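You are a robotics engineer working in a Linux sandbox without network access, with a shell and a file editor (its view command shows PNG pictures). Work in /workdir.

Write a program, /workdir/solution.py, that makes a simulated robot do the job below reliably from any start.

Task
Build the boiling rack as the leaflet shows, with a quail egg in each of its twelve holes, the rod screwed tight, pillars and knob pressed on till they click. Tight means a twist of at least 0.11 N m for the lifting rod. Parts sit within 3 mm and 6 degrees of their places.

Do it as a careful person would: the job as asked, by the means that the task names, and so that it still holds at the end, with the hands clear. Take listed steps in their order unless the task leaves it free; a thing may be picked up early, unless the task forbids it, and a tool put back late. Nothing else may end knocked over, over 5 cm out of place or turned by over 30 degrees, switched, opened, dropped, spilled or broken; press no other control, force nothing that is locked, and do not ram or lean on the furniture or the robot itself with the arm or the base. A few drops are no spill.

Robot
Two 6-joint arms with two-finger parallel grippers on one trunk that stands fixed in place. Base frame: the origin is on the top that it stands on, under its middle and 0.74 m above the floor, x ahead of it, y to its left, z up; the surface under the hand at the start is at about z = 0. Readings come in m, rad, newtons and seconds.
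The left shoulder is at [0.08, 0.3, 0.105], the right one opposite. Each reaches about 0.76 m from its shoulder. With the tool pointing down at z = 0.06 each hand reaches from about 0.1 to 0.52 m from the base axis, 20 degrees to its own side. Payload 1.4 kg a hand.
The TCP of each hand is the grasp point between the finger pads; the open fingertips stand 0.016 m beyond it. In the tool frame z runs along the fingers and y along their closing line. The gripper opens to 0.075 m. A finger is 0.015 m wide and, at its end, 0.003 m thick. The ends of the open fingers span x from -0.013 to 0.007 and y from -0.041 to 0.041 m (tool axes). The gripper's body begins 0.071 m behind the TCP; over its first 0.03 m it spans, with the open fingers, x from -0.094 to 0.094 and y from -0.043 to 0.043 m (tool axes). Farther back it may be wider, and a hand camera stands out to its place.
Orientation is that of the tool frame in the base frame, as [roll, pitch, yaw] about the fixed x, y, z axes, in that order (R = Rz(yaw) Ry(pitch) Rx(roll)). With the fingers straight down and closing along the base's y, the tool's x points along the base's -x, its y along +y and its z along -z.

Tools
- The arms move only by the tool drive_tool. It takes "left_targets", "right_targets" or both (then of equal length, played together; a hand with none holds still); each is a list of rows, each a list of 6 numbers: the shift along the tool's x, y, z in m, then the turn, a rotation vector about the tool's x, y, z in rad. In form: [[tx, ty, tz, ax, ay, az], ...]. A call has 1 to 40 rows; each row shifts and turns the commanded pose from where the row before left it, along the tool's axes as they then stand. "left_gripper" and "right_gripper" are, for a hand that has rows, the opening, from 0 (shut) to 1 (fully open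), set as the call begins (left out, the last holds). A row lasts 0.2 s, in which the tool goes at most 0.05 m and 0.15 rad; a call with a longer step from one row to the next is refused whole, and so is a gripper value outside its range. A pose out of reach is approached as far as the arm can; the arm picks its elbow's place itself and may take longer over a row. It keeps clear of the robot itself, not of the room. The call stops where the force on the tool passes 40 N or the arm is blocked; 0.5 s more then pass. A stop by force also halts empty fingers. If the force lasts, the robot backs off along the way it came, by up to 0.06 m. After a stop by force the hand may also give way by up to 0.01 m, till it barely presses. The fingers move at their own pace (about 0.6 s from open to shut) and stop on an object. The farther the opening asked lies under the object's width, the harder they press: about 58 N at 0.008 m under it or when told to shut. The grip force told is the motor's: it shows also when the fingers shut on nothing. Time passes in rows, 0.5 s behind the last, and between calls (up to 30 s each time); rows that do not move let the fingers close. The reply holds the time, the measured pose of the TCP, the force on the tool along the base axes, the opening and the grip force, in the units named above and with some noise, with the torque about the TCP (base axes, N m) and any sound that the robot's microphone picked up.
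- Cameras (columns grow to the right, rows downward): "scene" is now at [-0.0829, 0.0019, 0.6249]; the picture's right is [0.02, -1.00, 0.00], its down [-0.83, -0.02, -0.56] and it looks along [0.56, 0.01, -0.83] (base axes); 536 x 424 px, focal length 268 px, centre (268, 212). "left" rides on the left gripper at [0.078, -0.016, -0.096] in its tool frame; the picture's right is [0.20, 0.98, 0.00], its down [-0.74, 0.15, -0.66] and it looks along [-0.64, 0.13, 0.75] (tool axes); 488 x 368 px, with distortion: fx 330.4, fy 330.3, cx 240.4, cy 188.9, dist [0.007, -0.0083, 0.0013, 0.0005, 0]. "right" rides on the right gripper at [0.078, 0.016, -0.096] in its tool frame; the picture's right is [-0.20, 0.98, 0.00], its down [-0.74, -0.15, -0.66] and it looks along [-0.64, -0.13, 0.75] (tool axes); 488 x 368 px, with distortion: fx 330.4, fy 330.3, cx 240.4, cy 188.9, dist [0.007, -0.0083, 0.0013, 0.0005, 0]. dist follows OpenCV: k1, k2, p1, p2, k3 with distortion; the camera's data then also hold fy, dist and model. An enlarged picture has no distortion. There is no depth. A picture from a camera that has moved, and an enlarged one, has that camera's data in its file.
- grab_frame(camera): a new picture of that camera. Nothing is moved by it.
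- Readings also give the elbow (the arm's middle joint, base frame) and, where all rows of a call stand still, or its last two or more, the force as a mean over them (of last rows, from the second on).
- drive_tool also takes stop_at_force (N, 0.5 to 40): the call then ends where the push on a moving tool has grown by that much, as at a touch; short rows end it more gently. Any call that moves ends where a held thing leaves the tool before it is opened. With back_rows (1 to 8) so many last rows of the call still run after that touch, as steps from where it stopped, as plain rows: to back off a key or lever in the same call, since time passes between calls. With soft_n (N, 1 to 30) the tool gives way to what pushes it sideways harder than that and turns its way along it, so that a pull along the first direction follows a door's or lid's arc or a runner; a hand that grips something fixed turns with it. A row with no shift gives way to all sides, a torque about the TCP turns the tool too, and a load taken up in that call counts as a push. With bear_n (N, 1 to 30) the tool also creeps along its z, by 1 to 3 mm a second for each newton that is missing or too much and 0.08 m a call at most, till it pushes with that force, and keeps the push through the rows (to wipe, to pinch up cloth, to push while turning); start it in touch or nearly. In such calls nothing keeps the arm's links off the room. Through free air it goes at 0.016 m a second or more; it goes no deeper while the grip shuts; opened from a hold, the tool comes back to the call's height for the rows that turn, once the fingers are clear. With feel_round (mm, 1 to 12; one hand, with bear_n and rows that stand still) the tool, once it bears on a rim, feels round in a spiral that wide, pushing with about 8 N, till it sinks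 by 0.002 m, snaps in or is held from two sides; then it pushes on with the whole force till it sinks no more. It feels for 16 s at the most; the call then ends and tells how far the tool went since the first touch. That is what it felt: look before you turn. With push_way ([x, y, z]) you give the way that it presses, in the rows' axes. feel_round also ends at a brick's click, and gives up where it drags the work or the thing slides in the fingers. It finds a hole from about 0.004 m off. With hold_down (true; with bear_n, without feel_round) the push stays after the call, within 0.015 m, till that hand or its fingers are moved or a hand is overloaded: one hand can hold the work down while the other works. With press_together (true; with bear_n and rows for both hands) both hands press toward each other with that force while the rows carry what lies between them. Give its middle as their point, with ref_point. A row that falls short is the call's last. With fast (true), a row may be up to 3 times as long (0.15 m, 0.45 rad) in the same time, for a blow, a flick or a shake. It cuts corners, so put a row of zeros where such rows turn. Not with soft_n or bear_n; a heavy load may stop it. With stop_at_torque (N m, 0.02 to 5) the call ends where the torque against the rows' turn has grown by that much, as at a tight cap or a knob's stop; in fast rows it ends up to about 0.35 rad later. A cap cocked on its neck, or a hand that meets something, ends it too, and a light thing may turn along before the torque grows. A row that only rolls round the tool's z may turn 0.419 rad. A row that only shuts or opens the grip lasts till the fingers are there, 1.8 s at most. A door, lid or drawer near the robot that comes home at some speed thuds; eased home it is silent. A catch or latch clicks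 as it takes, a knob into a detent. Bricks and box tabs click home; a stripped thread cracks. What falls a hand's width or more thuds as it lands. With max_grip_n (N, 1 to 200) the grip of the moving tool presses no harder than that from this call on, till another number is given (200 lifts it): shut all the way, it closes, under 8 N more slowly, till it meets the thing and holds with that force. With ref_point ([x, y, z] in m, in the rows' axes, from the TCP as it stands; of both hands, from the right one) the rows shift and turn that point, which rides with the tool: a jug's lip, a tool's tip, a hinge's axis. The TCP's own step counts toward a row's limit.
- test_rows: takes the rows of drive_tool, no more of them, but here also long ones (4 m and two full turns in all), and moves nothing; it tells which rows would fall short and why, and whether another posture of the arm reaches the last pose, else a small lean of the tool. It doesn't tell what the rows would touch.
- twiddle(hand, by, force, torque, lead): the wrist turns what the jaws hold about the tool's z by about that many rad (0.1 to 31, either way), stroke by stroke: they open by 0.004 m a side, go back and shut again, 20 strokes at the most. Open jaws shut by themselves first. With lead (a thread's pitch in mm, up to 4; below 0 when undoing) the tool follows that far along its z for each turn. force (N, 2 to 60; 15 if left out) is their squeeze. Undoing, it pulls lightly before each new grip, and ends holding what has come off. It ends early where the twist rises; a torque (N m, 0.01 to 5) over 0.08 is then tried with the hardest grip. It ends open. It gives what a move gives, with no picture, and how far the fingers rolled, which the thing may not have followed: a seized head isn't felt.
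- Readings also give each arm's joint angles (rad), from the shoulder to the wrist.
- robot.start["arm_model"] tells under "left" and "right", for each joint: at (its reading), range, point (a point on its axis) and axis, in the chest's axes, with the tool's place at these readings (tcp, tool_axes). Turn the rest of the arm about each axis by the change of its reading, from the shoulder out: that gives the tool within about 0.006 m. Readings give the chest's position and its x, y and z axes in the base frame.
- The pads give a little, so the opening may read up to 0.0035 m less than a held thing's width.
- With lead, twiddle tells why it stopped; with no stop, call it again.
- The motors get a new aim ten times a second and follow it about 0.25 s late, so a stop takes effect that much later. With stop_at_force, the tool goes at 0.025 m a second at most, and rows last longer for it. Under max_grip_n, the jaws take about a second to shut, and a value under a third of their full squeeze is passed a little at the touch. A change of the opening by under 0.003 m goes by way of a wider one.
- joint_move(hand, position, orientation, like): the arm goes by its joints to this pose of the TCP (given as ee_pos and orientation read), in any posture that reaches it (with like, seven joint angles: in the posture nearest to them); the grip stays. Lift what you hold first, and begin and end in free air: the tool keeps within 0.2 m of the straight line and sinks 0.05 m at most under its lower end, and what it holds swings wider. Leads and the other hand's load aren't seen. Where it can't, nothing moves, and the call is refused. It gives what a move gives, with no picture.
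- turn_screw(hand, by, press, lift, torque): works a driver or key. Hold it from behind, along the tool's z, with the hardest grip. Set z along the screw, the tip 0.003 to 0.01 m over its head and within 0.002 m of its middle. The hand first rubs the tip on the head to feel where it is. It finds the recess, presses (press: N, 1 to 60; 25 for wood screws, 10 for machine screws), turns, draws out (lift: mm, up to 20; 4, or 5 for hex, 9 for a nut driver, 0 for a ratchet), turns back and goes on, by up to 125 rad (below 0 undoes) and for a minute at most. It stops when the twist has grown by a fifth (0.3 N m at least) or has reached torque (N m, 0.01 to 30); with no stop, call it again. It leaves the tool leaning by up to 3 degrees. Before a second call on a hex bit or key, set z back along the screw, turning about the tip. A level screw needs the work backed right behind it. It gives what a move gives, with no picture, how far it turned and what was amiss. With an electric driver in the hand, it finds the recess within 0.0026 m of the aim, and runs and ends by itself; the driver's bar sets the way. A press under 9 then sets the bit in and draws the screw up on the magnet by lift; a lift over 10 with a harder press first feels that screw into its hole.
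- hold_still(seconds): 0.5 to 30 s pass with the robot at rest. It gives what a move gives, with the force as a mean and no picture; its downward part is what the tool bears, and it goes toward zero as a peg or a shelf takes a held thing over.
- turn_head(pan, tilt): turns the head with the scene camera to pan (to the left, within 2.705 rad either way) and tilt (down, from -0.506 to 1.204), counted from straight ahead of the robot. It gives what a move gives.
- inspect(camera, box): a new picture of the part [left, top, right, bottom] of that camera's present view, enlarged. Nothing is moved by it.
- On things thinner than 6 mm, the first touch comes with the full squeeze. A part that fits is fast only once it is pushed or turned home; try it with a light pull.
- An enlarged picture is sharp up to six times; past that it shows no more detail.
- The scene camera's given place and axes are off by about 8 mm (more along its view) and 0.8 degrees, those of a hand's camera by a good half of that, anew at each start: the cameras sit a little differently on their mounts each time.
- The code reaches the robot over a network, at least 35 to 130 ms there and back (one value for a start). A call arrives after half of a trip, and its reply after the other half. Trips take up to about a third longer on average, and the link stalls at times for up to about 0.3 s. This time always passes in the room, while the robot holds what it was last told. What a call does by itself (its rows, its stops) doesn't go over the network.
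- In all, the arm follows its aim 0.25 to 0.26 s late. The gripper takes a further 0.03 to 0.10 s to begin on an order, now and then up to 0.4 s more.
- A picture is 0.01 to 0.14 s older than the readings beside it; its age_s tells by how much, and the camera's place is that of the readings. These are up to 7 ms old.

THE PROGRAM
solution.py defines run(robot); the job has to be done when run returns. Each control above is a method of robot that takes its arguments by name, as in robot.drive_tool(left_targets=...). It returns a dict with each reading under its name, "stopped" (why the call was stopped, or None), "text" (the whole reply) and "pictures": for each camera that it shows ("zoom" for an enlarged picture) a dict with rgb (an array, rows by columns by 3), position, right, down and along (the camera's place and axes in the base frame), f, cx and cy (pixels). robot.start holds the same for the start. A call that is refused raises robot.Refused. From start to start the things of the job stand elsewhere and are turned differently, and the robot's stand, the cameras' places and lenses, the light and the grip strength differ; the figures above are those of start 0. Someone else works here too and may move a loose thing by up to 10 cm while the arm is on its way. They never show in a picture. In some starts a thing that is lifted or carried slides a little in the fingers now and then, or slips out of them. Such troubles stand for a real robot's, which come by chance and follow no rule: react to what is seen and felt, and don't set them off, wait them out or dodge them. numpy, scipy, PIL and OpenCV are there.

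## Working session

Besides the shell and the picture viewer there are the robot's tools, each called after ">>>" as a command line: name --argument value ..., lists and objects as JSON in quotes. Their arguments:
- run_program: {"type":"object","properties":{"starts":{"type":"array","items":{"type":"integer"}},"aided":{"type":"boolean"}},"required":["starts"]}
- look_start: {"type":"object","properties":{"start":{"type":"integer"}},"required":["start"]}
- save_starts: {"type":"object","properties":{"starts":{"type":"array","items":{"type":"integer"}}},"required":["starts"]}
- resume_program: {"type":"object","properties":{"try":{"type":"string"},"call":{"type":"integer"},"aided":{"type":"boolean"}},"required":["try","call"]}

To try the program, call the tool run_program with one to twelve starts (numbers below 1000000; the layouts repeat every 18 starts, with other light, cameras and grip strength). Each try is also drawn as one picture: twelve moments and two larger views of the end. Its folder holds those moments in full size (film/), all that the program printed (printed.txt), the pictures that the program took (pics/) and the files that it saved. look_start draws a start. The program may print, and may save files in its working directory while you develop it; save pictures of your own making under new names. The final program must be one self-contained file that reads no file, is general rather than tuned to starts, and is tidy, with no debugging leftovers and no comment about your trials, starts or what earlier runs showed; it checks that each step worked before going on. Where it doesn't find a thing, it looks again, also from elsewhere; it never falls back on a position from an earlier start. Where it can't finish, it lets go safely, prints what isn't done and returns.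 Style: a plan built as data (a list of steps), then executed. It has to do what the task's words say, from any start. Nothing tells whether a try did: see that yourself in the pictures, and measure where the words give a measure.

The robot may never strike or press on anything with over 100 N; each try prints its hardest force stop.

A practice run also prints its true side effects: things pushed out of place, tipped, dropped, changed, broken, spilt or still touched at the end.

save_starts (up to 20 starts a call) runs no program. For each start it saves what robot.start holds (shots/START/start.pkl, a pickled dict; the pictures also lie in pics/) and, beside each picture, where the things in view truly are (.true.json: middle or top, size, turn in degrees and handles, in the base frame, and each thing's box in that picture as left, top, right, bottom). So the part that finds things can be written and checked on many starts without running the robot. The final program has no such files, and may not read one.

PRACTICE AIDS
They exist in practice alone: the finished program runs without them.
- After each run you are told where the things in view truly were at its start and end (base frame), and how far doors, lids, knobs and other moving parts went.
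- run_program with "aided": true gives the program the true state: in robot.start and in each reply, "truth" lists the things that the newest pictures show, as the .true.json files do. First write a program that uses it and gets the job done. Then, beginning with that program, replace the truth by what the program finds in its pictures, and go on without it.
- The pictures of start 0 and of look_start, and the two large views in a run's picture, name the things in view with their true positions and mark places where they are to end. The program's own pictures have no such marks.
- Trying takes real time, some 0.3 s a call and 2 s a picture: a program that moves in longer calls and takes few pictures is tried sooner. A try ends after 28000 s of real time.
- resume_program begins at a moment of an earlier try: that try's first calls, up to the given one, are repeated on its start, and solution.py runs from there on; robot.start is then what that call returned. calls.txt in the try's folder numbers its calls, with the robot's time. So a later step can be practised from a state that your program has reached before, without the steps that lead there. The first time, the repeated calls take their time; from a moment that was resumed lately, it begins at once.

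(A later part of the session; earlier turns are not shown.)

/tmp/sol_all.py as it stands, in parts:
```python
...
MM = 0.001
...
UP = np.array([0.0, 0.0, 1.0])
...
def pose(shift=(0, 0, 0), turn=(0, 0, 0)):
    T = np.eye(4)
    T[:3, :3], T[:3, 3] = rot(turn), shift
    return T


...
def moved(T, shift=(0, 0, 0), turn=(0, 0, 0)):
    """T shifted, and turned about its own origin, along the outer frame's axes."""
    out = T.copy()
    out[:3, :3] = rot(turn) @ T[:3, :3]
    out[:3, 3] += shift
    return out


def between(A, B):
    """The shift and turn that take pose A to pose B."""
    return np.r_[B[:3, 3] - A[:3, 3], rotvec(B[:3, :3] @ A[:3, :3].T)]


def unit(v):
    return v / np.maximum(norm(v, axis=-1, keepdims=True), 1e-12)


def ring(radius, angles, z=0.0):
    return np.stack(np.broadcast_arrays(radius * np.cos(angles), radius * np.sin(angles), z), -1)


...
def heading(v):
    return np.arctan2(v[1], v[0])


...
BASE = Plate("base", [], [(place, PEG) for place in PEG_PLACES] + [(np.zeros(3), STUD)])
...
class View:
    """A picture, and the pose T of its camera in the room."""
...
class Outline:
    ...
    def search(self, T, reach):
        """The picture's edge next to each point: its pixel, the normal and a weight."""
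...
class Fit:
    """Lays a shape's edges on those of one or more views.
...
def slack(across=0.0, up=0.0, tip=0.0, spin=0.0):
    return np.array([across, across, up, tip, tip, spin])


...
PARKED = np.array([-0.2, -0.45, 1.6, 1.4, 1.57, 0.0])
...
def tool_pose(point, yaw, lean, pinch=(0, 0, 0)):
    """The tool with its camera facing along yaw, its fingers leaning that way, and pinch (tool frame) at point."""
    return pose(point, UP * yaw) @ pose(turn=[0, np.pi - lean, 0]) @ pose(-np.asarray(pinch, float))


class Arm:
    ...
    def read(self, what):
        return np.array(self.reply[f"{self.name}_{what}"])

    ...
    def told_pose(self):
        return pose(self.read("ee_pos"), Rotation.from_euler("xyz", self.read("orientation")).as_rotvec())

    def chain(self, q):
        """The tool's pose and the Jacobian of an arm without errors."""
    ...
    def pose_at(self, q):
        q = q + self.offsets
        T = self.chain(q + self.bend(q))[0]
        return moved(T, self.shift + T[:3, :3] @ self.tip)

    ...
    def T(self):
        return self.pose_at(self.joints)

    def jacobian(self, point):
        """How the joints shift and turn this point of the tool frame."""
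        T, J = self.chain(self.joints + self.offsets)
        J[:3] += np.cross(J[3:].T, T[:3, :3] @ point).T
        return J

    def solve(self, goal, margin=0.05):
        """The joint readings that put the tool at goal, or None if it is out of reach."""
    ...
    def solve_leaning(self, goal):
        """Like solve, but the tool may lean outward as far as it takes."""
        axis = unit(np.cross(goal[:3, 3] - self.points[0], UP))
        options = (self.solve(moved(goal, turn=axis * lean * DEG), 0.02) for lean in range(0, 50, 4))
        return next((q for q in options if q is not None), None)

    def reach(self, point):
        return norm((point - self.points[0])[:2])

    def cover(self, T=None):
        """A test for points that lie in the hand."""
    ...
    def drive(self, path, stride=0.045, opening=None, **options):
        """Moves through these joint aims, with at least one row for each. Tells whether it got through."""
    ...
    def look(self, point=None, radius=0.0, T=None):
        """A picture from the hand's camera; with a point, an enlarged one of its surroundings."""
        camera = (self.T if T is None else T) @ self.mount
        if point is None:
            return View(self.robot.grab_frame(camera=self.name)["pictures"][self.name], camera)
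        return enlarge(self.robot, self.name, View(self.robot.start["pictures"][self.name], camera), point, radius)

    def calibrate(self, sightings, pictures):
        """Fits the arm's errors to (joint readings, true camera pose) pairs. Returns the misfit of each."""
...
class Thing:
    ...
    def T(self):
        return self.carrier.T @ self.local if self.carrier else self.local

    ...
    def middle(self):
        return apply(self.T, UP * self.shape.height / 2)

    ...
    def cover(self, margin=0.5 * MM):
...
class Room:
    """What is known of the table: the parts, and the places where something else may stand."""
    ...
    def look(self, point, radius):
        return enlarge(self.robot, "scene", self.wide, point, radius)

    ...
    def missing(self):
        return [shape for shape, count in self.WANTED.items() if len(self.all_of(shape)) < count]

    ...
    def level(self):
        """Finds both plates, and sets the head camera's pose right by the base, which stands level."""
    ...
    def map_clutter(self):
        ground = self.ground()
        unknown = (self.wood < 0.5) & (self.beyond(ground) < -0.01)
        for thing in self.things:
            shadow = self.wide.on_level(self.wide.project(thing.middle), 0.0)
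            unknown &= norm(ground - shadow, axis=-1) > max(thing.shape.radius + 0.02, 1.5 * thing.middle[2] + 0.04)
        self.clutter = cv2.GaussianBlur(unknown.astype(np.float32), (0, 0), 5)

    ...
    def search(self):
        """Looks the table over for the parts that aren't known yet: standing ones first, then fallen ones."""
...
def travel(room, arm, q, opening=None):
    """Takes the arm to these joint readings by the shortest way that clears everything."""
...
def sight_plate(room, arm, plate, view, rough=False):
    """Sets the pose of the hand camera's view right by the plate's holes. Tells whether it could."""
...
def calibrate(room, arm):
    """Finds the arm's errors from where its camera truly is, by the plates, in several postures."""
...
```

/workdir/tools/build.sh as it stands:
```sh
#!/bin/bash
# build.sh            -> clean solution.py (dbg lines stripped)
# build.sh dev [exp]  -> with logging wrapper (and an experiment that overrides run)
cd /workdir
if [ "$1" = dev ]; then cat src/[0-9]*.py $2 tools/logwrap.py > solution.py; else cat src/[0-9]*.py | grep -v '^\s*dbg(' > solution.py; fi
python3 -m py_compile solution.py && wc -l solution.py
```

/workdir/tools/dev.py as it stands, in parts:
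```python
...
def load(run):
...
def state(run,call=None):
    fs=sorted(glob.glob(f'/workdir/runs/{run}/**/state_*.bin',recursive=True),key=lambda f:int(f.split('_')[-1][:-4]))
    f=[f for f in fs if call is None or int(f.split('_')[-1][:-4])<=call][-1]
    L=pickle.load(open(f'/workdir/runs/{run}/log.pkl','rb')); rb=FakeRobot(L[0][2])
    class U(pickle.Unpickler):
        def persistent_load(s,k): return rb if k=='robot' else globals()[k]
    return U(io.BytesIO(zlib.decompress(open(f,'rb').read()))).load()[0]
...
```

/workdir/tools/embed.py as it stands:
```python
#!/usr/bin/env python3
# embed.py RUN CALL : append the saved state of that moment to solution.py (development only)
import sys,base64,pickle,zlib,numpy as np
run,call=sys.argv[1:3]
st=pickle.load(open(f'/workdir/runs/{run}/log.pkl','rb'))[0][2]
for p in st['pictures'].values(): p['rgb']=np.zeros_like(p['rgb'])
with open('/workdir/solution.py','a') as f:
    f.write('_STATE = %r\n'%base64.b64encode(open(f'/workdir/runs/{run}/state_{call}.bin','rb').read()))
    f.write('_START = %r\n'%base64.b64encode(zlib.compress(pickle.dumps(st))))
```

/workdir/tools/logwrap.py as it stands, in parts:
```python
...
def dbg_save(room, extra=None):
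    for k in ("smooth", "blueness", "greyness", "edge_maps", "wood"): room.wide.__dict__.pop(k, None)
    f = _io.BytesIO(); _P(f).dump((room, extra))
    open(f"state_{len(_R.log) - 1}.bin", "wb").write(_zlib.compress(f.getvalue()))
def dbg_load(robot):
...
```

```bash
cd /workdir; tail -3 runs/008_start0/printed.txt | cut -c1-80; cat > /tmp/t8.py <<'E'
exec(open('/workdir/tools/dev.py').read())
dbg=lambda *a:None
room=state('006_start0'); L,P=load('008_start0'); q,out=pickle.load(open('/workdir/runs/008_start0/out.pkl','rb'))
for a in room.arms: a.tip=np.zeros(3)
a=room.arms[1]; D={p['call']:p for p in P}; first=None
f=lambda v,n=0:' '.join(f'{x:{4+n}.{n}f}' for x in v)
for tag,aim,rd,call,pic in out:
    p=D[call]; a.reply=p['read']; v=View(p,a.T@a.mount); sight_plate(room,a,room.base,v); T=v.T@inv(a.mount)
    if first is None: first=T; rd0=rd; J=a.jacobian(np.zeros(3))
    d=between(first,T)
    print(f'{tag:6}{aim.sum()*1e3:3.0f} read',f(rd*1e3),'| true',f((np.linalg.solve(J,d)+rd0)*1e3,1),'| xyz',f(d[:3]*1e3,1))
E
python3 /tmp/t8.py
```

```text
real 125 cpu 1 calls 185
                                                                                
rest    0 read   -3  -30   40  -13   -2   -5 | true  -3.3 -29.7  40.2 -12.6  -2.1  -4.7 | xyz   0.0   0.0   0.0
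rest    0 read   -3  -30   40  -13   -2   -5 | true  -3.5 -29.6  40.0 -12.5  -2.5  -4.9 | xyz   0.0   0.0   0.0
rest    0 read   -3  -30   40  -13   -2   -5 | true  -3.4 -29.7  40.2 -12.9  -2.3  -4.9 | xyz   0.0   0.1  -0.0
rest    0 read   -3  -30   38  -13   -2   -5 | true  -3.3 -29.6  40.2 -13.0  -2.2  -4.7 | xyz   0.1   0.1  -0.0
rest    0 read   -3  -30   38  -13   -2   -5 | true  -3.6 -29.3  39.7 -12.7  -2.6  -5.0 | xyz   0.1   0.1   0.0
rest    0 read   -3  -30   38  -13   -2   -5 | true  -3.5 -29.2  39.5 -12.6  -2.4  -4.9 | xyz   0.1   0.2   0.0
rest    0 read   -3  -30   38  -13   -2   -5 | true  -3.5 -28.9  39.0 -12.3  -2.5  -4.9 | xyz   0.1   0.2   0.0
rest    0 read   -3  -30   38  -13   -2   -5 | true  -3.8 -28.9  38.8 -12.2  -3.1  -5.6 | xyz   0.2   0.2   0.0
hold    0 read   -3  -30   38  -13   -2   -5 | true  -3.6 -28.7  38.6 -12.2  -2.8  -5.4 | xyz   0.2   0.3   0.0
hold    0 read   -3  -30   38  -13   -2   -5 | true  -3.5 -28.5  38.1 -12.0  -2.5  -5.0 | xyz   0.2   0.3   0.1
hold    0 read   -3  -30   38  -13   -2   -5 | true  -3.2 -28.5  38.0 -12.2  -2.1  -4.5 | xyz   0.2   0.4   0.1
j6      0 read   -3  -21   26  -13   -0   -5 | true  -3.2 -20.8  26.7 -12.9  -1.9  -4.4 | xyz   1.7   2.9  -0.1
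j6      0 read   -3  -16   16   -6   -2   -8 | true  -3.1 -14.7  17.6  -7.0  -1.5  -7.6 | xyz   2.2   3.4  -0.1
j6      0 read   -3  -14   14   -6   -0   -7 | true  -3.2 -13.9  14.7  -5.9  -1.7  -5.9 | xyz   2.4   3.8   0.3
j6      0 read   -1   -7    2   -2   -0  -10 | true  -3.5  -5.9   2.4  -2.1  -1.8 -10.1 | xyz   3.6   5.4   0.3
j6      0 read   -3   -7    2   -2   -0   -5 | true  -2.9  -5.9   2.0  -2.7  -1.3  -4.1 | xyz   3.4   5.8   0.4
j6      0 read   -1   -7    2   -4   -0   -7 | true  -2.9  -5.5   2.4  -3.9  -1.3  -6.3 | xyz   3.6   5.9   0.1
j6      0 read   -1   -7    3   -2   -0   -3 | true  -2.3  -5.4   4.4  -2.5  -0.5  -2.0 | xyz   2.9   5.4  -0.3
j6      0 read   -1   -7    3   -2   -0    2 | true  -2.6  -5.5   4.5  -2.7  -1.0   1.4 | xyz   2.8   5.4  -0.3
j4      0 read   -1   -6   -2   -4   -2    0 | true  -2.2  -4.6   0.1  -4.7  -1.5   1.8 | xyz   3.4   6.9   0.3
j4      0 read   -1   -6   -2    5   -0    2 | true  -2.2  -3.8  -2.2   4.5  -1.7   1.8 | xyz   2.5   5.5   0.8
j4      0 read    1   -6    2    0   -0    2 | true  -1.9  -4.1   2.5  -0.9  -1.4   2.3 | xyz   2.5   5.7  -0.3
j4      0 read   -1   -4   -2   -4   -2   -1 | true  -2.4  -3.3  -0.0  -6.3  -2.3  -0.7 | xyz   3.6   7.2  -0.2
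j4      0 read   -1   -4    2   -7   -2   -1 | true  -2.0  -2.2   2.9  -7.4  -1.7  -0.3 | xyz   3.3   6.8  -1.3
j4      0 read    1   -4    3   -7   -0   -1 | true  -1.7  -2.5   4.2  -8.3  -1.8  -0.9 | xyz   3.2   6.8  -1.5
j4      0 read   -1   -4    5   -6   -2   -1 | true  -1.2  -3.0   6.2  -7.0  -1.0  -0.5 | xyz   2.7   6.1  -1.7
j4      0 read   -1   -4    3   -4   -0   -1 | true  -1.6  -2.8   5.5  -5.7  -0.5  -1.0 | xyz   2.9   5.9  -1.6
j4      0 read    1   -4    3   -4    2   -1 | true  -1.7  -2.6   5.5  -4.6   0.2  -1.4 | xyz   2.9   5.5  -1.6
j4      0 read   -1   -4    3    0   -2   -1 | true  -1.3  -2.9   5.1  -1.9  -0.9  -0.1 | xyz   2.3   5.3  -1.3
j4      0 read   -1   -4    2    3   -2   -1 | true  -1.5  -2.8   3.3   1.9  -1.0   0.1 | xyz   2.0   4.9  -0.9
j4      0 read   -1   -4    2   -4   -2    0 | true  -1.3  -2.4   2.8  -3.8  -0.6   1.9 | xyz   2.7   6.2  -1.1
ramp4   1 read   -1   -4    2   -4   -2    0 | true  -1.3  -2.6   3.1  -4.2  -0.8   1.5 | xyz   2.7   6.2  -1.1
ramp4   2 read   -1   -4    2   -4   -2    0 | true  -1.3  -2.7   3.3  -4.2  -0.9   1.4 | xyz   2.7   6.2  -1.1
ramp4   3 read    1   -4    2    1    2    0 | true  -1.2  -2.8   3.5  -0.2   0.8   1.8 | xyz   2.4   5.2  -1.0
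ramp4   4 read    1   -4    2    1    2    0 | true  -1.2  -2.6   3.1   0.1   0.9   1.8 | xyz   2.4   5.2  -0.9
ramp4   5 read    1   -4    2    1    2    0 | true  -1.2  -2.9   3.7  -0.5   0.8   1.6 | xyz   2.4   5.2  -1.0
ramp4   6 read    1   -4    2    1    2    0 | true  -1.0  -2.7   3.2   0.2   1.0   1.7 | xyz   2.4   5.2  -0.9
ramp4   7 read    1   -4    2    1    2    0 | true  -1.2  -2.8   3.5   0.1   0.6   1.4 | xyz   2.3   5.2  -1.0
ramp4   8 read    1   -4    2    1    2    0 | true  -1.0  -2.9   4.0  -0.2   1.0   1.9 | xyz   2.3   5.1  -1.0
ramp4   9 read   -1   -4    3    1    2    0 | true  -1.0  -2.8   3.8   0.1   1.0   1.8 | xyz   2.3   5.1  -1.0
ramp4  10 read   -1   -4    2   14   -0    0 | true  -1.1  -2.7   1.9  12.0   0.4   1.5 | xyz   1.0   3.0  -0.3
ramp4  11 read   -1   -4    2   14   -0    0 | true  -1.0  -2.6   1.9  11.8   0.6   1.7 | xyz   1.0   3.1  -0.3
ramp4  12 read   -1   -4    2   14   -0    0 | true  -1.2  -2.5   1.5  12.2   0.3   1.5 | xyz   1.0   3.1  -0.3
ramp4  13 read   -1   -4    2   14   -0    0 | true  -1.2  -2.3   1.3  12.3   0.2   1.3 | xyz   1.1   3.1  -0.3
ramp4  14 read   -1   -4    2   14   -0    0 | true  -1.1  -2.6   1.8  11.8   0.5   1.6 | xyz   1.0   3.1  -0.3
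ramp4  15 read   -1   -4    0   14   -0    0 | true  -1.2  -2.2   1.0  12.5   0.1   1.3 | xyz   1.1   3.1  -0.3
ramp4  16 read   -1   -4    2   12   -0    0 | true  -1.3  -2.3   1.2  12.4   0.0   1.1 | xyz   1.1   3.1  -0.3
ramp4  17 read   -1   -4    2   12   -0    0 | true  -1.1  -2.6   1.8  11.8   0.4   1.6 | xyz   1.0   3.1  -0.3
ramp4  18 read   -1   -4    2   12   -0    0 | true  -1.0  -2.4   1.7  11.9   0.5   1.6 | xyz   1.0   3.1  -0.3
ramp4  19 read   -1   -4    2   12   -0    0 | true  -1.0  -2.6   2.0  11.7   0.4   1.6 | xyz   1.0   3.1  -0.4
ramp4  20 read   -3   -2    2   19   -0    0 | true  -1.4  -2.1   1.5  18.5  -0.2   1.6 | xyz   0.2   1.8  -0.2
ramp4  19 read   -3   -2    2   19   -0    0 | true  -1.3  -2.0   1.3  18.6  -0.2   1.5 | xyz   0.2   1.8  -0.2
ramp4  18 read   -1   -2   -5   22   -0    0 | true  -0.7   0.2  -5.7  23.2   0.9   2.2 | xyz   0.5   2.4   0.7
ramp4  17 read   -1   -2   -5   22   -0    0 | true  -0.9   0.2  -5.7  23.2   0.6   2.1 | xyz   0.5   2.4   0.7
ramp4  16 read   -1   -2   -5   22   -0    0 | true  -0.9   0.1  -5.5  22.9   0.5   1.8 | xyz   0.5   2.4   0.7
ramp4  15 read   -1   -2   -5   21   -0    0 | true  -1.0   0.0  -5.1  21.6   0.4   1.6 | xyz   0.7   2.5   0.6
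ramp4  14 read   -1   -2   -5   21   -0    0 | true  -0.8   0.1  -5.2  21.8   0.9   1.8 | xyz   0.6   2.6   0.6
ramp4  13 read    1    0   -5   21   -0    0 | true  -0.7   0.1  -5.2  21.6   0.9   1.9 | xyz   0.6   2.6   0.6
ramp4  12 read   -1    0   -5   22   -0    0 | true  -0.8   0.1  -5.4  21.4   0.7   2.1 | xyz   0.7   2.7   0.6
ramp4  11 read   -1    0   -5   21   -0    0 | true  -0.7   0.3  -5.6  21.3   0.8   2.1 | xyz   0.7   2.7   0.6
ramp4  10 read    1    0   -5   12   -2    0 | true  -1.3  -0.3  -4.2  11.7  -1.2   1.1 | xyz   1.7   4.5   0.2
ramp4   9 read   -3    0   -5   14   -2    0 | true  -1.3  -0.0  -4.6  12.1  -1.4   1.0 | xyz   1.7   4.5   0.2
ramp4   8 read   -3    0   -5   14   -2    0 | true  -1.1   0.1  -4.8  12.2  -0.9   1.7 | xyz   1.6   4.5   0.2
ramp4   7 read   -3    0   -5   12   -2    0 | true  -0.9   0.0  -4.7  11.7  -0.5   2.2 | xyz   1.7   4.6   0.2
ramp4   6 read   -3    0   -5   12   -2    0 | true  -1.0   0.0  -4.6  11.5  -0.6   2.1 | xyz   1.7   4.6   0.2
ramp4   5 read   -3    0   -5   12   -2    0 | true  -1.2  -0.1  -4.5  11.4  -1.0   1.8 | xyz   1.7   4.6   0.2
ramp4   4 read   -1   -2   -5    8   -0    0 | true  -1.1   0.6  -5.1   8.7  -0.7   2.6 | xyz   2.1   5.3   0.0
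ramp4   3 read   -1    0   -5    8   -0    0 | true  -1.3   0.5  -4.9   8.7  -1.1   2.0 | xyz   2.1   5.3  -0.0
ramp4   2 read   -1    0   -5    8   -0    0 | true  -1.1   0.4  -4.7   8.6  -0.9   2.5 | xyz   2.0   5.3  -0.0
ramp4   1 read   -1    0   -5    8   -0    0 | true  -1.2   0.2  -4.3   8.4  -1.2   1.8 | xyz   2.0   5.2  -0.0
ramp4   0 read    1    0   -5    8   -0    0 | true  -1.0   0.4  -4.6   8.1  -0.8   2.5 | xyz   2.1   5.4  -0.1
ramp2   1 read    1    0   -5    8   -0    0 | true  -1.0   0.7  -4.9   8.4  -0.7   2.7 | xyz   2.1   5.4  -0.1
ramp2   2 read    1    0   -5    8   -0    0 | true  -0.9   0.4  -4.4   7.8  -0.5   2.6 | xyz   2.1   5.4  -0.1
ramp2   3 read   -1    0   -5    8   -0    0 | true  -1.0   0.7  -4.9   8.1  -0.8   2.5 | xyz   2.1   5.4  -0.1
ramp2   4 read   -1    0   -5    8   -0    0 | true  -1.0   0.6  -4.5   7.9  -0.9   2.3 | xyz   2.1   5.4  -0.1
ramp2   5 read   -1    0   -5    8   -0    0 | true  -1.1   0.5  -4.3   7.7  -1.0   2.3 | xyz   2.1   5.4  -0.2
ramp2   6 read   -1    0   -5    5   -0    0 | true  -0.9   0.8  -4.5   4.8  -0.7   2.4 | xyz   2.4   6.0  -0.3
ramp2   7 read    1    0   -5    5   -0    2 | true  -1.1   1.0  -4.6   5.1  -1.2   1.9 | xyz   2.4   6.0  -0.3
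ramp2   8 read    1    0   -5    5   -0    2 | true  -1.0   0.8  -4.0   4.5  -1.0   2.0 | xyz   2.4   6.0  -0.4
ramp2   9 read   -3    0    3   -2   -0    0 | true  -0.6   1.3   3.7  -1.0  -0.2   3.0 | xyz   2.0   5.5  -2.5
ramp2  10 read   -1    0    3   -2   -0    0 | true  -0.8   1.0   4.4  -1.7  -0.6   2.4 | xyz   2.0   5.4  -2.5
ramp2  11 read    1    0    7   -6   -0    2 | true  -0.9   0.7   7.7  -6.4  -0.9   2.2 | xyz   2.2   5.7  -3.3
ramp2  12 read    1    1    7   -2   -2    2 | true  -1.0   1.4   8.5  -3.6  -1.1   1.9 | xyz   1.7   4.9  -3.7
ramp2  13 read   -1    1    7   -2   -2    0 | true  -1.0   1.1   9.0  -4.0  -1.1   1.9 | xyz   1.7   4.9  -3.7
ramp2  14 read   -1    1    7   -2   -2    0 | true  -0.9   1.3   8.7  -3.8  -0.9   2.0 | xyz   1.7   4.9  -3.7
ramp2  15 read   -1    1    7   -2   -2    0 | true  -1.1   1.3   8.7  -3.9  -1.3   1.7 | xyz   1.8   4.9  -3.7
ramp2  16 read   -1    1    7   -2   -2    0 | true  -1.1   1.5   8.6  -3.8  -1.2   1.8 | xyz   1.8   4.9  -3.7
ramp2  17 read   -1    1    7   -6   -2    2 | true  -0.7   2.0   8.4  -5.9  -0.5   2.4 | xyz   2.0   5.4  -3.9
ramp2  18 read   -1    1    7   -6   -2    0 | true  -0.8   2.0   8.6  -6.0  -0.8   2.2 | xyz   2.0   5.4  -3.9
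ramp2  19 read   -1    1   12   -9   -2    0 | true  -0.7   2.1  13.1  -9.6  -0.6   2.3 | xyz   1.8   5.1  -5.1
ramp2  20 read    2    6   10   -2   -0    2 | true  -0.9   4.6  13.0  -5.1  -1.0   2.3 | xyz   1.3   4.2  -5.8
ramp2  21 read    1    6   10   -6   -0    2 | true  -0.7   8.3  12.1  -5.7  -0.8   2.3 | xyz   1.4   4.4  -6.9
```

```bash
cd /workdir && cat > /tmp/t9.py <<'E'
exec(open('/workdir/tools/dev.py').read())
room=state('006_start0'); L=pickle.load(open('/workdir/runs/008_start0/log.pkl','rb')); q,out=pickle.load(open('/workdir/runs/008_start0/out.pkl','rb'))
a=room.arms[1]; a.tip=np.zeros(3); J=a.chain(q)[1]
print(q); print(J); print(np.array(L[1][1]['right_targets']).round(4)); print(L[1][2]['text'][:400])
f=lambda v,n=0:' '.join(f'{x:{4+n}.{n}f}' for x in v)
t0=0
for i,(tag,aim,rd,call,pic) in enumerate(out):
    r=L[call-1][2]; F=np.r_[r['right_ft_force'],r['right_torque']]; a.reply=r
    d=between(a.chain(q+aim)[0],a.told_pose())
    if i in (0,4,9) or 10<i<17 or 36<i<43 or 50<i<55 or i>75: print(f'{tag:6}{aim.sum()*1e3:3.0f} dt {r["t"]-t0:.1f} err',f((aim-rd)*1e3),'| tau',f(J.T@F,2),'| pose',f(d*1e3,1))
    t0=r['t']
E
python3 /tmp/t9.py
```

```text
[1.036 0.559 1.33  1.182 1.555 0.045]
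[[-0.333 -0.02  -0.134 -0.124  0.143 -0.037]
 [ 0.192 -0.033 -0.226 -0.209 -0.084  0.024]
 [ 0.    -0.365 -0.225  0.027 -0.005  0.001]
 [ 0.    -0.861 -0.861 -0.861 -0.508  0.023]
 [ 0.     0.509  0.509  0.509 -0.858  0.069]
 [ 1.     0.     0.    -0.    -0.072 -0.997]]
[[-0.01   0.021  0.015 -0.052  0.04  -0.076]
 [-0.01   0.023  0.016 -0.049  0.04  -0.079]
 [-0.009  0.025  0.017 -0.046  0.041 -0.08 ]
 [-0.008  0.026  0.018 -0.042  0.041 -0.082]
 [-0.008  0.028  0.018 -0.039  0.041 -0.084]
 [-0.007  0.029  0.019 -0.035  0.041 -0.085]
 [-0.006  0.031  0.02  -0.031  0.041 -0.086]
 [-0.005  0.032  0.021 -0.027  0.042 -0.087]
 [-0.004  0.033  0.022 -0.024  0.042 -0.088]
 [-0.004  0.034  0.022 -0.02   0.042 -0.089]
 [-0.003  0.035  0.023 -0.016  0.042 -0.09 ]
 [-0.002  0.036  0.024 -0.012  0.042 -0.09 ]
 [-0.001  0.037  0.025 -0.008  0.042 -0.091]]
t: 102.3
left_ee_pos: [0.259, 0.3422, 0.2722]
left_orientation: [3.136, 0.592, -2.941]
left_ft_force: [0.5, -1.8, 0.3]
left_torque: [0.03, -0.01, 0.01]
left_width: 0.0748
left_finger_force: 0.1
left_joint angles: [-0.206, -0.449, 0.0, 1.607, 1.391, 1.573, -0.005]
left_elbow: [-0.0329, 0.2799, 0.3421]
right_ee_pos: [0.2504, 0.0272, 0.0682]
right_orientation: [3.122, 0.073, -2.151]
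right_ft_force: [
rest    0 dt 103.1 err    3   30  -40   13    2    5 | tau  -0.09   0.31   0.90   0.72   0.05  -0.01 | pose  -2.1  -6.1   1.4   2.3  -0.6   1.0
rest    0 dt 1.0 err    3   30  -38   13    2    5 | tau   0.01   0.21   0.66   0.54  -0.01  -0.01 | pose  -2.0  -6.0   1.5   2.3  -0.6   1.0
hold    0 dt 1.7 err    3   30  -38   13    2    5 | tau   0.39   0.36   0.76   0.52  -0.16   0.03 | pose  -1.9  -5.8   1.5   3.1  -1.1   1.0
j6      0 dt 1.1 err    3   21  -26   13    0    5 | tau   0.23   0.26   0.83   0.68  -0.08  -0.04 | pose  -0.2  -3.4   1.5   6.8  -4.7  -1.1
j6      0 dt 1.2 err    3   16  -16    6    2    8 | tau   0.06  -0.08  -0.32  -0.24   0.00  -0.01 | pose  -0.1  -2.8   1.7   3.4  -2.5   4.9
j6      0 dt 1.3 err    3   14  -14    6    0    7 | tau   0.12   0.58   1.00   0.65  -0.03  -0.04 | pose   0.1  -2.5   1.8   5.6  -2.7   3.0
j6      0 dt 1.1 err    1    7   -2    2    0   10 | tau   0.00  -0.30  -0.92  -0.70  -0.01  -0.01 | pose   0.7  -0.2   2.0   7.3  -3.8   8.0
j6      0 dt 1.1 err    3    7   -2    2    0    5 | tau  -0.11  -0.10  -0.25  -0.18   0.03  -0.04 | pose   1.2  -0.4   2.0   6.8  -4.7   1.9
j6      0 dt 1.1 err    1    7   -2    4    0    7 | tau   0.02   0.06  -0.39  -0.43  -0.03  -0.00 | pose   1.0   0.0   1.8   7.6  -5.2   4.9
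ramp4   7 dt 0.9 err   -1    4   -2    6   -2   -0 | tau   0.36  -0.23  -0.32  -0.18  -0.16   0.02 | pose   0.6   0.5   0.7   6.4  -5.3  -2.1
ramp4   8 dt 0.9 err   -1    4   -2    7   -2   -0 | tau   0.02   0.07   0.24   0.20   0.01  -0.02 | pose   0.7   0.6   0.6   5.6  -4.7  -2.1
ramp4   9 dt 0.9 err    1    4   -3    8   -2   -0 | tau   0.07  -0.24  -0.42  -0.24  -0.05   0.02 | pose   1.2   0.5   0.6   6.4  -5.2  -2.1
ramp4  10 dt 0.9 err    1    4   -2   -4    0   -0 | tau   0.18   0.17   0.96   0.87  -0.08   0.01 | pose   0.0  -1.3   0.9  -1.9   0.3  -2.1
ramp4  11 dt 0.9 err    1    4   -2   -3    0   -0 | tau  -0.15   0.45   0.53   0.21   0.07   0.02 | pose   0.2  -0.9   0.9  -1.1  -0.2  -2.1
ramp4  12 dt 0.9 err    1    4   -2   -2    0   -0 | tau  -0.57   0.43   0.39   0.10   0.24  -0.10 | pose   0.3  -0.7   0.9  -0.2  -0.7  -2.1
ramp4  19 dt 0.9 err    3    2   -2   -0    0   -0 | tau   0.00   0.07   0.51   0.50  -0.02  -0.04 | pose   0.9  -1.1   0.4  -0.0  -0.4  -4.1
ramp4  18 dt 0.9 err    1    2    5   -4    0   -0 | tau   0.02  -0.45  -0.52  -0.22   0.00   0.03 | pose   0.6  -0.2   1.6   0.8  -1.0  -2.1
ramp4  17 dt 1.0 err    1    2    5   -5    0   -0 | tau  -0.25   0.02   0.34   0.34   0.12  -0.03 | pose   0.5  -0.4   1.5  -0.1  -0.5  -2.1
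ramp4  16 dt 1.0 err    1    2    5   -6    0   -0 | tau  -0.03   0.07   0.37   0.35   0.02  -0.01 | pose   0.4  -0.6   1.5  -0.9   0.0  -2.1
ramp2   6 dt 0.9 err    1    6    5   -5    0   -0 | tau  -0.06  -0.16  -0.30  -0.18   0.05   0.03 | pose   0.5   0.2   3.5   5.8  -2.5  -2.0
ramp2   7 dt 0.9 err   -1    7    5   -5    0   -2 | tau   0.06   0.13   0.04  -0.06  -0.02  -0.02 | pose   0.1   0.5   3.8   6.6  -3.0  -2.0
ramp2   8 dt 0.9 err   -1    8    5   -5    0   -2 | tau   0.19  -0.33  -0.25   0.00  -0.09   0.03 | pose   0.2   0.5   4.1   7.5  -3.5  -2.0
ramp2   9 dt 0.9 err    3    9   -3    2    0   -0 | tau  -0.03  -0.37  -0.23   0.02   0.01   0.03 | pose   0.4  -0.8   2.6   5.8  -2.4  -4.0
ramp2  10 dt 0.9 err    1   10   -3    2    0   -0 | tau   0.00  -0.17  -0.15   0.00  -0.01  -0.03 | pose   0.0  -0.5   2.7   6.7  -2.9  -2.0
ramp2  11 dt 0.9 err   -1   11   -7    6    0   -2 | tau  -0.15  -0.11  -0.29  -0.22   0.07  -0.02 | pose   0.0   0.2   2.3   9.2  -4.5  -2.0
ramp2  12 dt 1.0 err   -1   11   -7    2    2   -2 | tau   0.12   0.32   1.03   0.84  -0.02  -0.01 | pose  -0.8  -0.8   2.1   4.8  -0.4  -1.9
ramp2  13 dt 0.9 err    1   12   -7    2    2   -0 | tau   0.15   0.36   0.54   0.28  -0.07   0.00 | pose  -0.2  -0.9   2.6   5.9  -2.3  -4.0
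ramp2  14 dt 0.9 err    1   13   -7    2    2   -0 | tau   0.08   0.20   0.33   0.19  -0.01  -0.01 | pose  -0.0  -0.9   2.9   6.8  -2.8  -4.0
ramp2  15 dt 0.9 err    1   14   -7    2    2   -0 | tau   0.11   0.08   0.31   0.26  -0.02   0.01 | pose   0.2  -0.8   3.3   7.6  -3.3  -4.0
ramp2  16 dt 0.9 err    1   15   -7    2    2   -0 | tau  -0.04   0.01   0.60   0.60   0.08   0.01 | pose   0.2  -0.8   3.5   8.5  -3.8  -4.0
ramp2  17 dt 0.9 err    1   16   -7    6    2   -2 | tau   0.09  -0.23  -0.26  -0.07  -0.00  -0.00 | pose   0.3  -0.4   3.9  11.6  -4.6  -3.9
ramp2  18 dt 0.9 err    1   17   -7    6    2   -0 | tau  -0.16  -0.77  -0.60  -0.06   0.08   0.01 | pose   0.2  -0.3   4.2  12.4  -5.1  -3.9
ramp2  19 dt 0.9 err    1   18  -12    9    2   -0 | tau  -0.15  -0.37  -0.28   0.00   0.12  -0.04 | pose   0.4  -0.3   3.2  12.8  -6.4  -4.0
ramp2  20 dt 0.9 err   -2   14  -10    2    0   -2 | tau  -0.15   0.36   1.54   1.33   0.06  -0.04 | pose  -1.6  -1.3   2.3   4.2  -3.1  -0.1
ramp2  21 dt 0.9 err   -1   15  -10    6    0   -2 | tau   0.05  -0.59  -0.83  -0.41  -0.05   0.01 | pose  -1.2  -0.6   2.2   7.8  -3.0  -0.0
```

```bash
cd /workdir
cat > exp/e6.py <<'E'
def run(robot):
    room = Room(robot)
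    for arm in room.arms:
        arm.drive([arm.aim + [0, -0.15, -0.05, 0, 0, 0], PARKED])
    room.level()
    room.search()
    room.map_clutter()
    dbg("missing", [s.name for s in room.missing()])
    for arm in room.arms:
        try: calibrate(room, arm)
        except Trouble as e: dbg(e)
    dbg_save(room)
    arm = min(room.arms, key=lambda a: a.reach(room.base.middle))
    rng = np.random.default_rng(int(room.base.middle[0] * 1e5))
    hd = heading(room.base.middle - arm.points[0])
    G = tool_pose(room.base.middle + ring(-0.03, hd, 0.045), hd + rng.uniform(-1, 1), 0.03)
    q = arm.solve_leaning(moved(G, UP * 0.03)); G = moved(arm.pose_at(q), -UP * 0.03)
    travel(room, arm, arm.solve(G))
    def where():
        v = arm.look(); T = Fit([v], BASE, room.base.T, slack(0.01, 0.01, 0.03, 0.03), [arm.cover()], 5 * MM).T
        return room.base.T @ inv(T) @ v.T @ inv(arm.mount)
    out = []
    T = where()
    for rep in range(2):
        for pol in "ABCDEF":
            goal = G[:3, 3] + rng.normal(size=3) * 1.5 * MM
            for it in range(8):
                err = goal - T[:3, 3]
                A = moved(arm.pose_at(arm.aim), err * (1 if it == 0 else 0.7))
                S = lambda *a, **k: arm.solve(moved(A, *a, **k), 0)
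                path = {"A": lambda: [], "B": lambda: [S() - [0, 0, 0, 0, 0, 0.03]], "C": lambda: [S(unit(err) * 2 * MM)],
                        "D": lambda: [S(ring(r * MM, k * 2.1)) for k, r in enumerate([3, 2.6, 2.2, 1.8, 1.4, 1, 0.6])],
                        "E": lambda: [S(turn=ring(r * 1e-3, k * 2.1)) for k, r in enumerate([20, 16, 12, 8])],
                        "F": lambda: [S(UP * 4 * MM)] * 2 + [S(UP * 2 * MM)]}[pol]()
                arm.drive(path + [S()])
                T = where()
                out.append((pol, it, goal - T[:3, 3], between(A, T), between(A, arm.T), hd))
    _pickle.dump(out, open("out.pkl", "wb"))
E
tools/build.sh dev exp/e6.py
```

```text
1299 solution.py
```

>>> run_program --starts '[1,3,5,11,14,16]' --aided true

```text
start 1: the program ran to its end; ended at 276 s after 306 calls; force stops 0; side effects: none; picture: runs/009_start1/film.png
truly, at the start (base frame, m): egg rack base middle [0.355, -0.04, 0.016], turned -89.0 degrees; upper egg tier middle [0.433, 0.179, 0.01], turned -172.0 degrees; fresh quail egg middle [0.165, 0.205, 0.023], turned 149.0 degrees; fresh quail egg middle [0.211, 0.223, 0.023], turned 161.0 degrees; fresh quail egg middle [0.184, 0.158, 0.023], turned 71.0 degrees; fresh quail egg middle [0.23, 0.177, 0.023], turned -155.0 degrees; fresh quail egg middle [0.202, 0.112, 0.023], turned 27.0 degrees; fresh quail egg middle [0.249, 0.131, 0.023], turned -124.0 degrees; fresh quail egg middle [0.211, -0.211, 0.023], turned 6.0 degrees; fresh quail egg middle [0.26, -0.203, 0.023], turned 12.0 degrees; fresh quail egg middle [0.219, -0.261, 0.023], turned 15.0 degrees; fresh quail egg middle [0.268, -0.252, 0.023], turned 120.0 degrees; fresh quail egg middle [0.228, -0.31,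 0.023], turned -130.0 degrees; fresh quail egg middle [0.277, -0.302, 0.023], turned 71.0 degrees; rack pillar middle [0.19, -0.015, 0.028], turned -57.0 degrees; rack pillar middle [0.452, -0.121, 0.007], turned -180.0 degrees
truly, at the end (base frame, m): egg rack base middle [0.355, -0.04, 0.016], turned -89.0 degrees; upper egg tier middle [0.433, 0.179, 0.01], turned -172.0 degrees; fresh quail egg middle [0.165, 0.205, 0.023], turned 149.0 degrees; fresh quail egg middle [0.211, 0.223, 0.023], turned 161.0 degrees; fresh quail egg middle [0.184, 0.158, 0.023], turned 71.0 degrees; fresh quail egg middle [0.23, 0.177, 0.023], turned -155.0 degrees; fresh quail egg middle [0.202, 0.112, 0.023], turned 27.0 degrees; fresh quail egg middle [0.249, 0.131, 0.023], turned -124.0 degrees; fresh quail egg middle [0.211, -0.211, 0.023], turned 6.0 degrees; fresh quail egg middle [0.26, -0.203, 0.023], turned 12.0 degrees; fresh quail egg middle [0.219, -0.261, 0.023], turned 15.0 degrees; fresh quail egg middle [0.268, -0.252, 0.023], turned 120.0 degrees; fresh quail egg middle [0.228, -0.31, 0.023], turned -130.0 degrees; fresh quail egg middle [0.277, -0.302, 0.023], turned 71.0 degrees; rack pillar middle [0.19, -0.015, 0.028], turned -57.0 degrees; rack pillar middle [0.452, -0.121, 0.007], turned -180.0 degrees

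start 3: the program ran to its end; ended at 253 s after 302 calls; force stops 0; side effects: none; picture: runs/009_start3/film.png
truly, at the start (base frame, m): egg rack base middle [0.273, -0.07, 0.016], turned -94.0 degrees; upper egg tier middle [0.443, 0.14, 0.01], turned -104.0 degrees; fresh quail egg middle [0.226, 0.193, 0.023], turned 114.0 degrees; fresh quail egg middle [0.275, 0.182, 0.023], turned 126.0 degrees; fresh quail egg middle [0.215, 0.144, 0.023], turned 37.0 degrees; fresh quail egg middle [0.264, 0.133, 0.023], turned 170.0 degrees; fresh quail egg middle [0.204, 0.095, 0.023], turned -7.0 degrees; fresh quail egg middle [0.253, 0.084, 0.023], turned -159.0 degrees; fresh quail egg middle [0.236, -0.242, 0.023], turned -2.0 degrees; fresh quail egg middle [0.286, -0.241, 0.023], turned 3.0 degrees; fresh quail egg middle [0.238, -0.292, 0.023], turned 7.0 degrees; fresh quail egg middle [0.288, -0.291, 0.023], turned 112.0 degrees; fresh quail egg middle [0.239, -0.342, 0.023], turned -138.0 degrees; fresh quail egg middle [0.289, -0.341, 0.023], turned 63.0 degrees; rack pillar middle [0.119, -0.189, 0.028], turned -175.0 degrees; rack pillar middle [0.634, -0.324, 0.028], turned -79.0 degrees
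truly, at the end (base frame, m): egg rack base middle [0.273, -0.07, 0.016], turned -94.0 degrees; upper egg tier middle [0.443, 0.14, 0.01], turned -104.0 degrees; fresh quail egg middle [0.226, 0.193, 0.023], turned 114.0 degrees; fresh quail egg middle [0.275, 0.182, 0.023], turned 126.0 degrees; fresh quail egg middle [0.215, 0.144, 0.023], turned 37.0 degrees; fresh quail egg middle [0.264, 0.133, 0.023], turned 170.0 degrees; fresh quail egg middle [0.204, 0.095, 0.023], turned -7.0 degrees; fresh quail egg middle [0.253, 0.084, 0.023], turned -159.0 degrees; fresh quail egg middle [0.236, -0.242, 0.023], turned -2.0 degrees; fresh quail egg middle [0.286, -0.241, 0.023], turned 3.0 degrees; fresh quail egg middle [0.238, -0.292, 0.023], turned 7.0 degrees; fresh quail egg middle [0.288, -0.291, 0.023], turned 112.0 degrees; fresh quail egg middle [0.239, -0.342, 0.023], turned -138.0 degrees; fresh quail egg middle [0.289, -0.341, 0.023], turned 63.0 degrees; rack pillar middle [0.119, -0.189, 0.028], turned -175.0 degrees; rack pillar middle [0.634, -0.324, 0.028], turned -79.0 degrees

start 5: the program ran to its end; ended at 274 s after 309 calls; force stops 0; side effects: none; picture: runs/009_start5/film.png
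truly, at the start (base frame, m): egg rack base middle [0.345, -0.244, 0.016], turned -94.0 degrees; upper egg tier middle [0.433, -0.02, 0.01], turned -89.0 degrees; fresh quail egg middle [0.147, -0.037, 0.023], turned 94.0 degrees; fresh quail egg middle [0.189, -0.064, 0.023], turned 106.0 degrees; fresh quail egg middle [0.12, -0.079, 0.023], turned 17.0 degrees; fresh quail egg middle [0.162, -0.106, 0.023], turned 150.0 degrees; fresh quail egg middle [0.093, -0.121, 0.023], turned -27.0 degrees; fresh quail egg middle [0.136, -0.148, 0.023], turned -179.0 degrees; fresh quail egg middle [0.158, -0.421, 0.023], turned 6.0 degrees; fresh quail egg middle [0.207, -0.412, 0.023], turned 12.0 degrees; fresh quail egg middle [0.167, -0.47, 0.023], turned 16.0 degrees; fresh quail egg middle [0.216, -0.461, 0.023], turned 121.0 degrees; fresh quail egg middle [0.176, -0.519, 0.023], turned -130.0 degrees; fresh quail egg middle [0.225, -0.51, 0.023], turned 71.0 degrees; rack pillar middle [0.444, -0.533, 0.036], turned 77.0 degrees; rack pillar middle [0.299, -0.385, 0.028], turned 45.0 degrees
truly, at the end (base frame, m): egg rack base middle [0.345, -0.244, 0.016], turned -94.0 degrees; upper egg tier middle [0.433, -0.02, 0.01], turned -89.0 degrees; fresh quail egg middle [0.147, -0.037, 0.023], turned 94.0 degrees; fresh quail egg middle [0.189, -0.064, 0.023], turned 106.0 degrees; fresh quail egg middle [0.12, -0.079, 0.023], turned 17.0 degrees; fresh quail egg middle [0.162, -0.106, 0.023], turned 150.0 degrees; fresh quail egg middle [0.093, -0.121, 0.023], turned -27.0 degrees; fresh quail egg middle [0.136, -0.148, 0.023], turned -179.0 degrees; fresh quail egg middle [0.167, -0.47, 0.023], turned 16.0 degrees; fresh quail egg middle [0.176, -0.519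, 0.023], turned -130.0 degrees; rack pillar middle [0.299, -0.385, 0.028], turned 45.0 degrees; rack pillar middle [0.332, -0.485, 0.028], turned -127.0 degrees; rack knob middle [0.338, -0.604, 0.013], turned 83.0 degrees; small gas cylinder middle [0.341, 0.33, 0.089], turned -90.0 degrees; pulp egg holder middle [0.141, -0.093, 0.007], turned -122.0 degrees; pulp egg holder middle [0.192, -0.465, 0.007], turned -80.0 degrees

start 11: the program ran to its end; ended at 234 s after 297 calls; force stops 0; side effects: none; picture: runs/009_start11/film.png
truly, at the start (base frame, m): egg rack base middle [0.384, -0.046, 0.016], turned -153.0 degrees; upper egg tier middle [0.452, 0.178, 0.01], turned -86.0 degrees; fresh quail egg middle [0.15, 0.157, 0.023], turned 105.0 degrees; fresh quail egg middle [0.197, 0.138, 0.023], turned 117.0 degrees; fresh quail egg middle [0.131, 0.111, 0.023], turned 27.0 degrees; fresh quail egg middle [0.178, 0.092, 0.023], turned 161.0 degrees; fresh quail egg middle [0.112, 0.064, 0.023], turned -17.0 degrees; fresh quail egg middle [0.159, 0.046, 0.023], turned -169.0 degrees; fresh quail egg middle [0.155, -0.107, 0.023], turned 11.0 degrees; fresh quail egg middle [0.203, -0.094, 0.023], turned 17.0 degrees; fresh quail egg middle [0.168, -0.155, 0.023], turned 20.0 degrees; fresh quail egg middle [0.216, -0.143, 0.023], turned 125.0 degrees; fresh quail egg middle [0.181, -0.204, 0.023], turned -125.0 degrees; fresh quail egg middle [0.229, -0.191, 0.023], turned 76.0 degrees; rack pillar middle [0.491, -0.219, 0.028], turned -40.0 degrees; rack pillar middle [0.522, -0.004, 0.028], turned -146.0 degrees
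truly, at the end (base frame, m): egg rack base middle [0.384, -0.046, 0.016], turned -153.0 degrees; upper egg tier middle [0.452, 0.178, 0.01], turned -86.0 degrees; fresh quail egg middle [0.15, 0.157, 0.023], turned 105.0 degrees; fresh quail egg middle [0.197, 0.138, 0.023], turned 117.0 degrees; fresh quail egg middle [0.131, 0.111, 0.023], turned 27.0 degrees; fresh quail egg middle [0.178, 0.092, 0.023], turned 161.0 degrees; fresh quail egg middle [0.112, 0.064, 0.023], turned -17.0 degrees; fresh quail egg middle [0.159, 0.046, 0.023], turned -169.0 degrees; fresh quail egg middle [0.155, -0.107, 0.023], turned 11.0 degrees; fresh quail egg middle [0.203, -0.094, 0.023], turned 17.0 degrees; fresh quail egg middle [0.168, -0.155, 0.023], turned 20.0 degrees; fresh quail egg middle [0.216, -0.143, 0.023], turned 125.0 degrees; fresh quail egg middle [0.181, -0.204, 0.023], turned -125.0 degrees; fresh quail egg middle [0.229, -0.191, 0.023], turned 76.0 degrees; rack pillar middle [0.491, -0.219, 0.028], turned -40.0 degrees; rack pillar middle [0.522, -0.004, 0.028], turned -146.0 degrees

start 14: the program ran to its end; ended at 247 s after 299 calls; force stops 0; side effects: none; picture: runs/009_start14/film.png
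truly, at the start (base frame, m): egg rack base middle [0.421, 0.041, 0.016], turned -92.0 degrees; upper egg tier middle [0.444, 0.223, 0.01], turned -94.0 degrees; fresh quail egg middle [0.173, 0.215, 0.023], turned 106.0 degrees; fresh quail egg middle [0.22, 0.197, 0.023], turned 118.0 degrees; fresh quail egg middle [0.155, 0.168, 0.023], turned 29.0 degrees; fresh quail egg middle [0.202, 0.15, 0.023], turned 162.0 degrees; fresh quail egg middle [0.138, 0.121, 0.023], turned -15.0 degrees; fresh quail egg middle [0.184, 0.103, 0.023], turned -167.0 degrees; fresh quail egg middle [0.242, -0.111, 0.023], turned -1.0 degrees; fresh quail egg middle [0.292, -0.108, 0.023], turned 5.0 degrees; fresh quail egg middle [0.245, -0.161, 0.023], turned 9.0 degrees; fresh quail egg middle [0.296, -0.158, 0.023], turned 114.0 degrees; fresh quail egg middle [0.249, -0.211, 0.023], turned -136.0 degrees; fresh quail egg middle [0.298, -0.208, 0.023], turned 65.0 degrees; rack pillar middle [0.237, -0.053, 0.028], turned -25.0 degrees; rack pillar middle [0.154, -0.1, 0.028], turned 125.0 degrees
truly, at the end (base frame, m): egg rack base middle [0.421, 0.041, 0.016], turned -92.0 degrees; upper egg tier middle [0.444, 0.223, 0.01], turned -94.0 degrees; fresh quail egg middle [0.173, 0.215, 0.023], turned 106.0 degrees; fresh quail egg middle [0.22, 0.197, 0.023], turned 118.0 degrees; fresh quail egg middle [0.155, 0.168, 0.023], turned 29.0 degrees; fresh quail egg middle [0.202, 0.15, 0.023], turned 162.0 degrees; fresh quail egg middle [0.138, 0.121, 0.023], turned -15.0 degrees; fresh quail egg middle [0.184, 0.103, 0.023], turned -167.0 degrees; fresh quail egg middle [0.242, -0.111, 0.023], turned -1.0 degrees; fresh quail egg middle [0.292, -0.108, 0.023], turned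 5.0 degrees; fresh quail egg middle [0.245, -0.161, 0.023], turned 9.0 degrees; fresh quail egg middle [0.296, -0.158, 0.023], turned 114.0 degrees; fresh quail egg middle [0.249, -0.211, 0.023], turned -136.0 degrees; fresh quail egg middle [0.298, -0.208, 0.023], turned 65.0 degrees; rack pillar middle [0.237, -0.053, 0.028], turned -25.0 degrees; rack pillar middle [0.154, -0.1, 0.028], turned 125.0 degrees

start 16: the program ran to its end; ended at 247 s after 298 calls; force stops 0; side effects: none; picture: runs/009_start16/film.png
truly, at the start (base frame, m): egg rack base middle [0.17, 0.012, 0.016], turned -90.0 degrees; upper egg tier middle [0.434, 0.306, 0.01], turned -96.0 degrees; fresh quail egg middle [0.248, 0.265, 0.023], turned 113.0 degrees; fresh quail egg middle [0.296, 0.253, 0.023], turned 125.0 degrees; fresh quail egg middle [0.236, 0.216, 0.023], turned 35.0 degrees; fresh quail egg middle [0.284, 0.204, 0.023], turned 169.0 degrees; fresh quail egg middle [0.224, 0.168, 0.023], turned -9.0 degrees; fresh quail egg middle [0.272, 0.156, 0.023], turned -160.0 degrees; fresh quail egg middle [0.303, -0.163, 0.023], turned -2.0 degrees; fresh quail egg middle [0.353, -0.161, 0.023], turned 4.0 degrees; fresh quail egg middle [0.304, -0.213, 0.023], turned 7.0 degrees; fresh quail egg middle [0.355, -0.211, 0.023], turned 112.0 degrees; fresh quail egg middle [0.306, -0.263, 0.023], turned -138.0 degrees; fresh quail egg middle [0.356, -0.261, 0.023], turned 63.0 degrees; rack pillar middle [0.191, -0.107, 0.028], turned 55.0 degrees; rack pillar middle [0.373, -0.017, 0.028], turned 24.0 degrees
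truly, at the end (base frame, m): egg rack base middle [0.17, 0.012, 0.016], turned -90.0 degrees; upper egg tier middle [0.434, 0.306, 0.01], turned -96.0 degrees; fresh quail egg middle [0.248, 0.265, 0.023], turned 113.0 degrees; fresh quail egg middle [0.236, 0.216, 0.023], turned 35.0 degrees; fresh quail egg middle [0.284, 0.204, 0.023], turned 169.0 degrees; fresh quail egg middle [0.224, 0.168, 0.023], turned -9.0 degrees; fresh quail egg middle [0.272, 0.156, 0.023], turned -160.0 degrees; fresh quail egg middle [0.303, -0.163, 0.023], turned -2.0 degrees; fresh quail egg middle [0.353, -0.161, 0.023], turned 4.0 degrees; fresh quail egg middle [0.304, -0.213, 0.023], turned 7.0 degrees; fresh quail egg middle [0.355, -0.211, 0.023], turned 112.0 degrees; fresh quail egg middle [0.306, -0.263, 0.023], turned -138.0 degrees; fresh quail egg middle [0.356, -0.261, 0.023], turned 63.0 degrees; rack pillar middle [0.191, -0.107, 0.028], turned 55.0 degrees; lifting rod middle [0.503, -0.192, 0.071], turned -90.0 degrees; rack knob middle [0.449, -0.278, 0.013], turned 118.0 degrees
```

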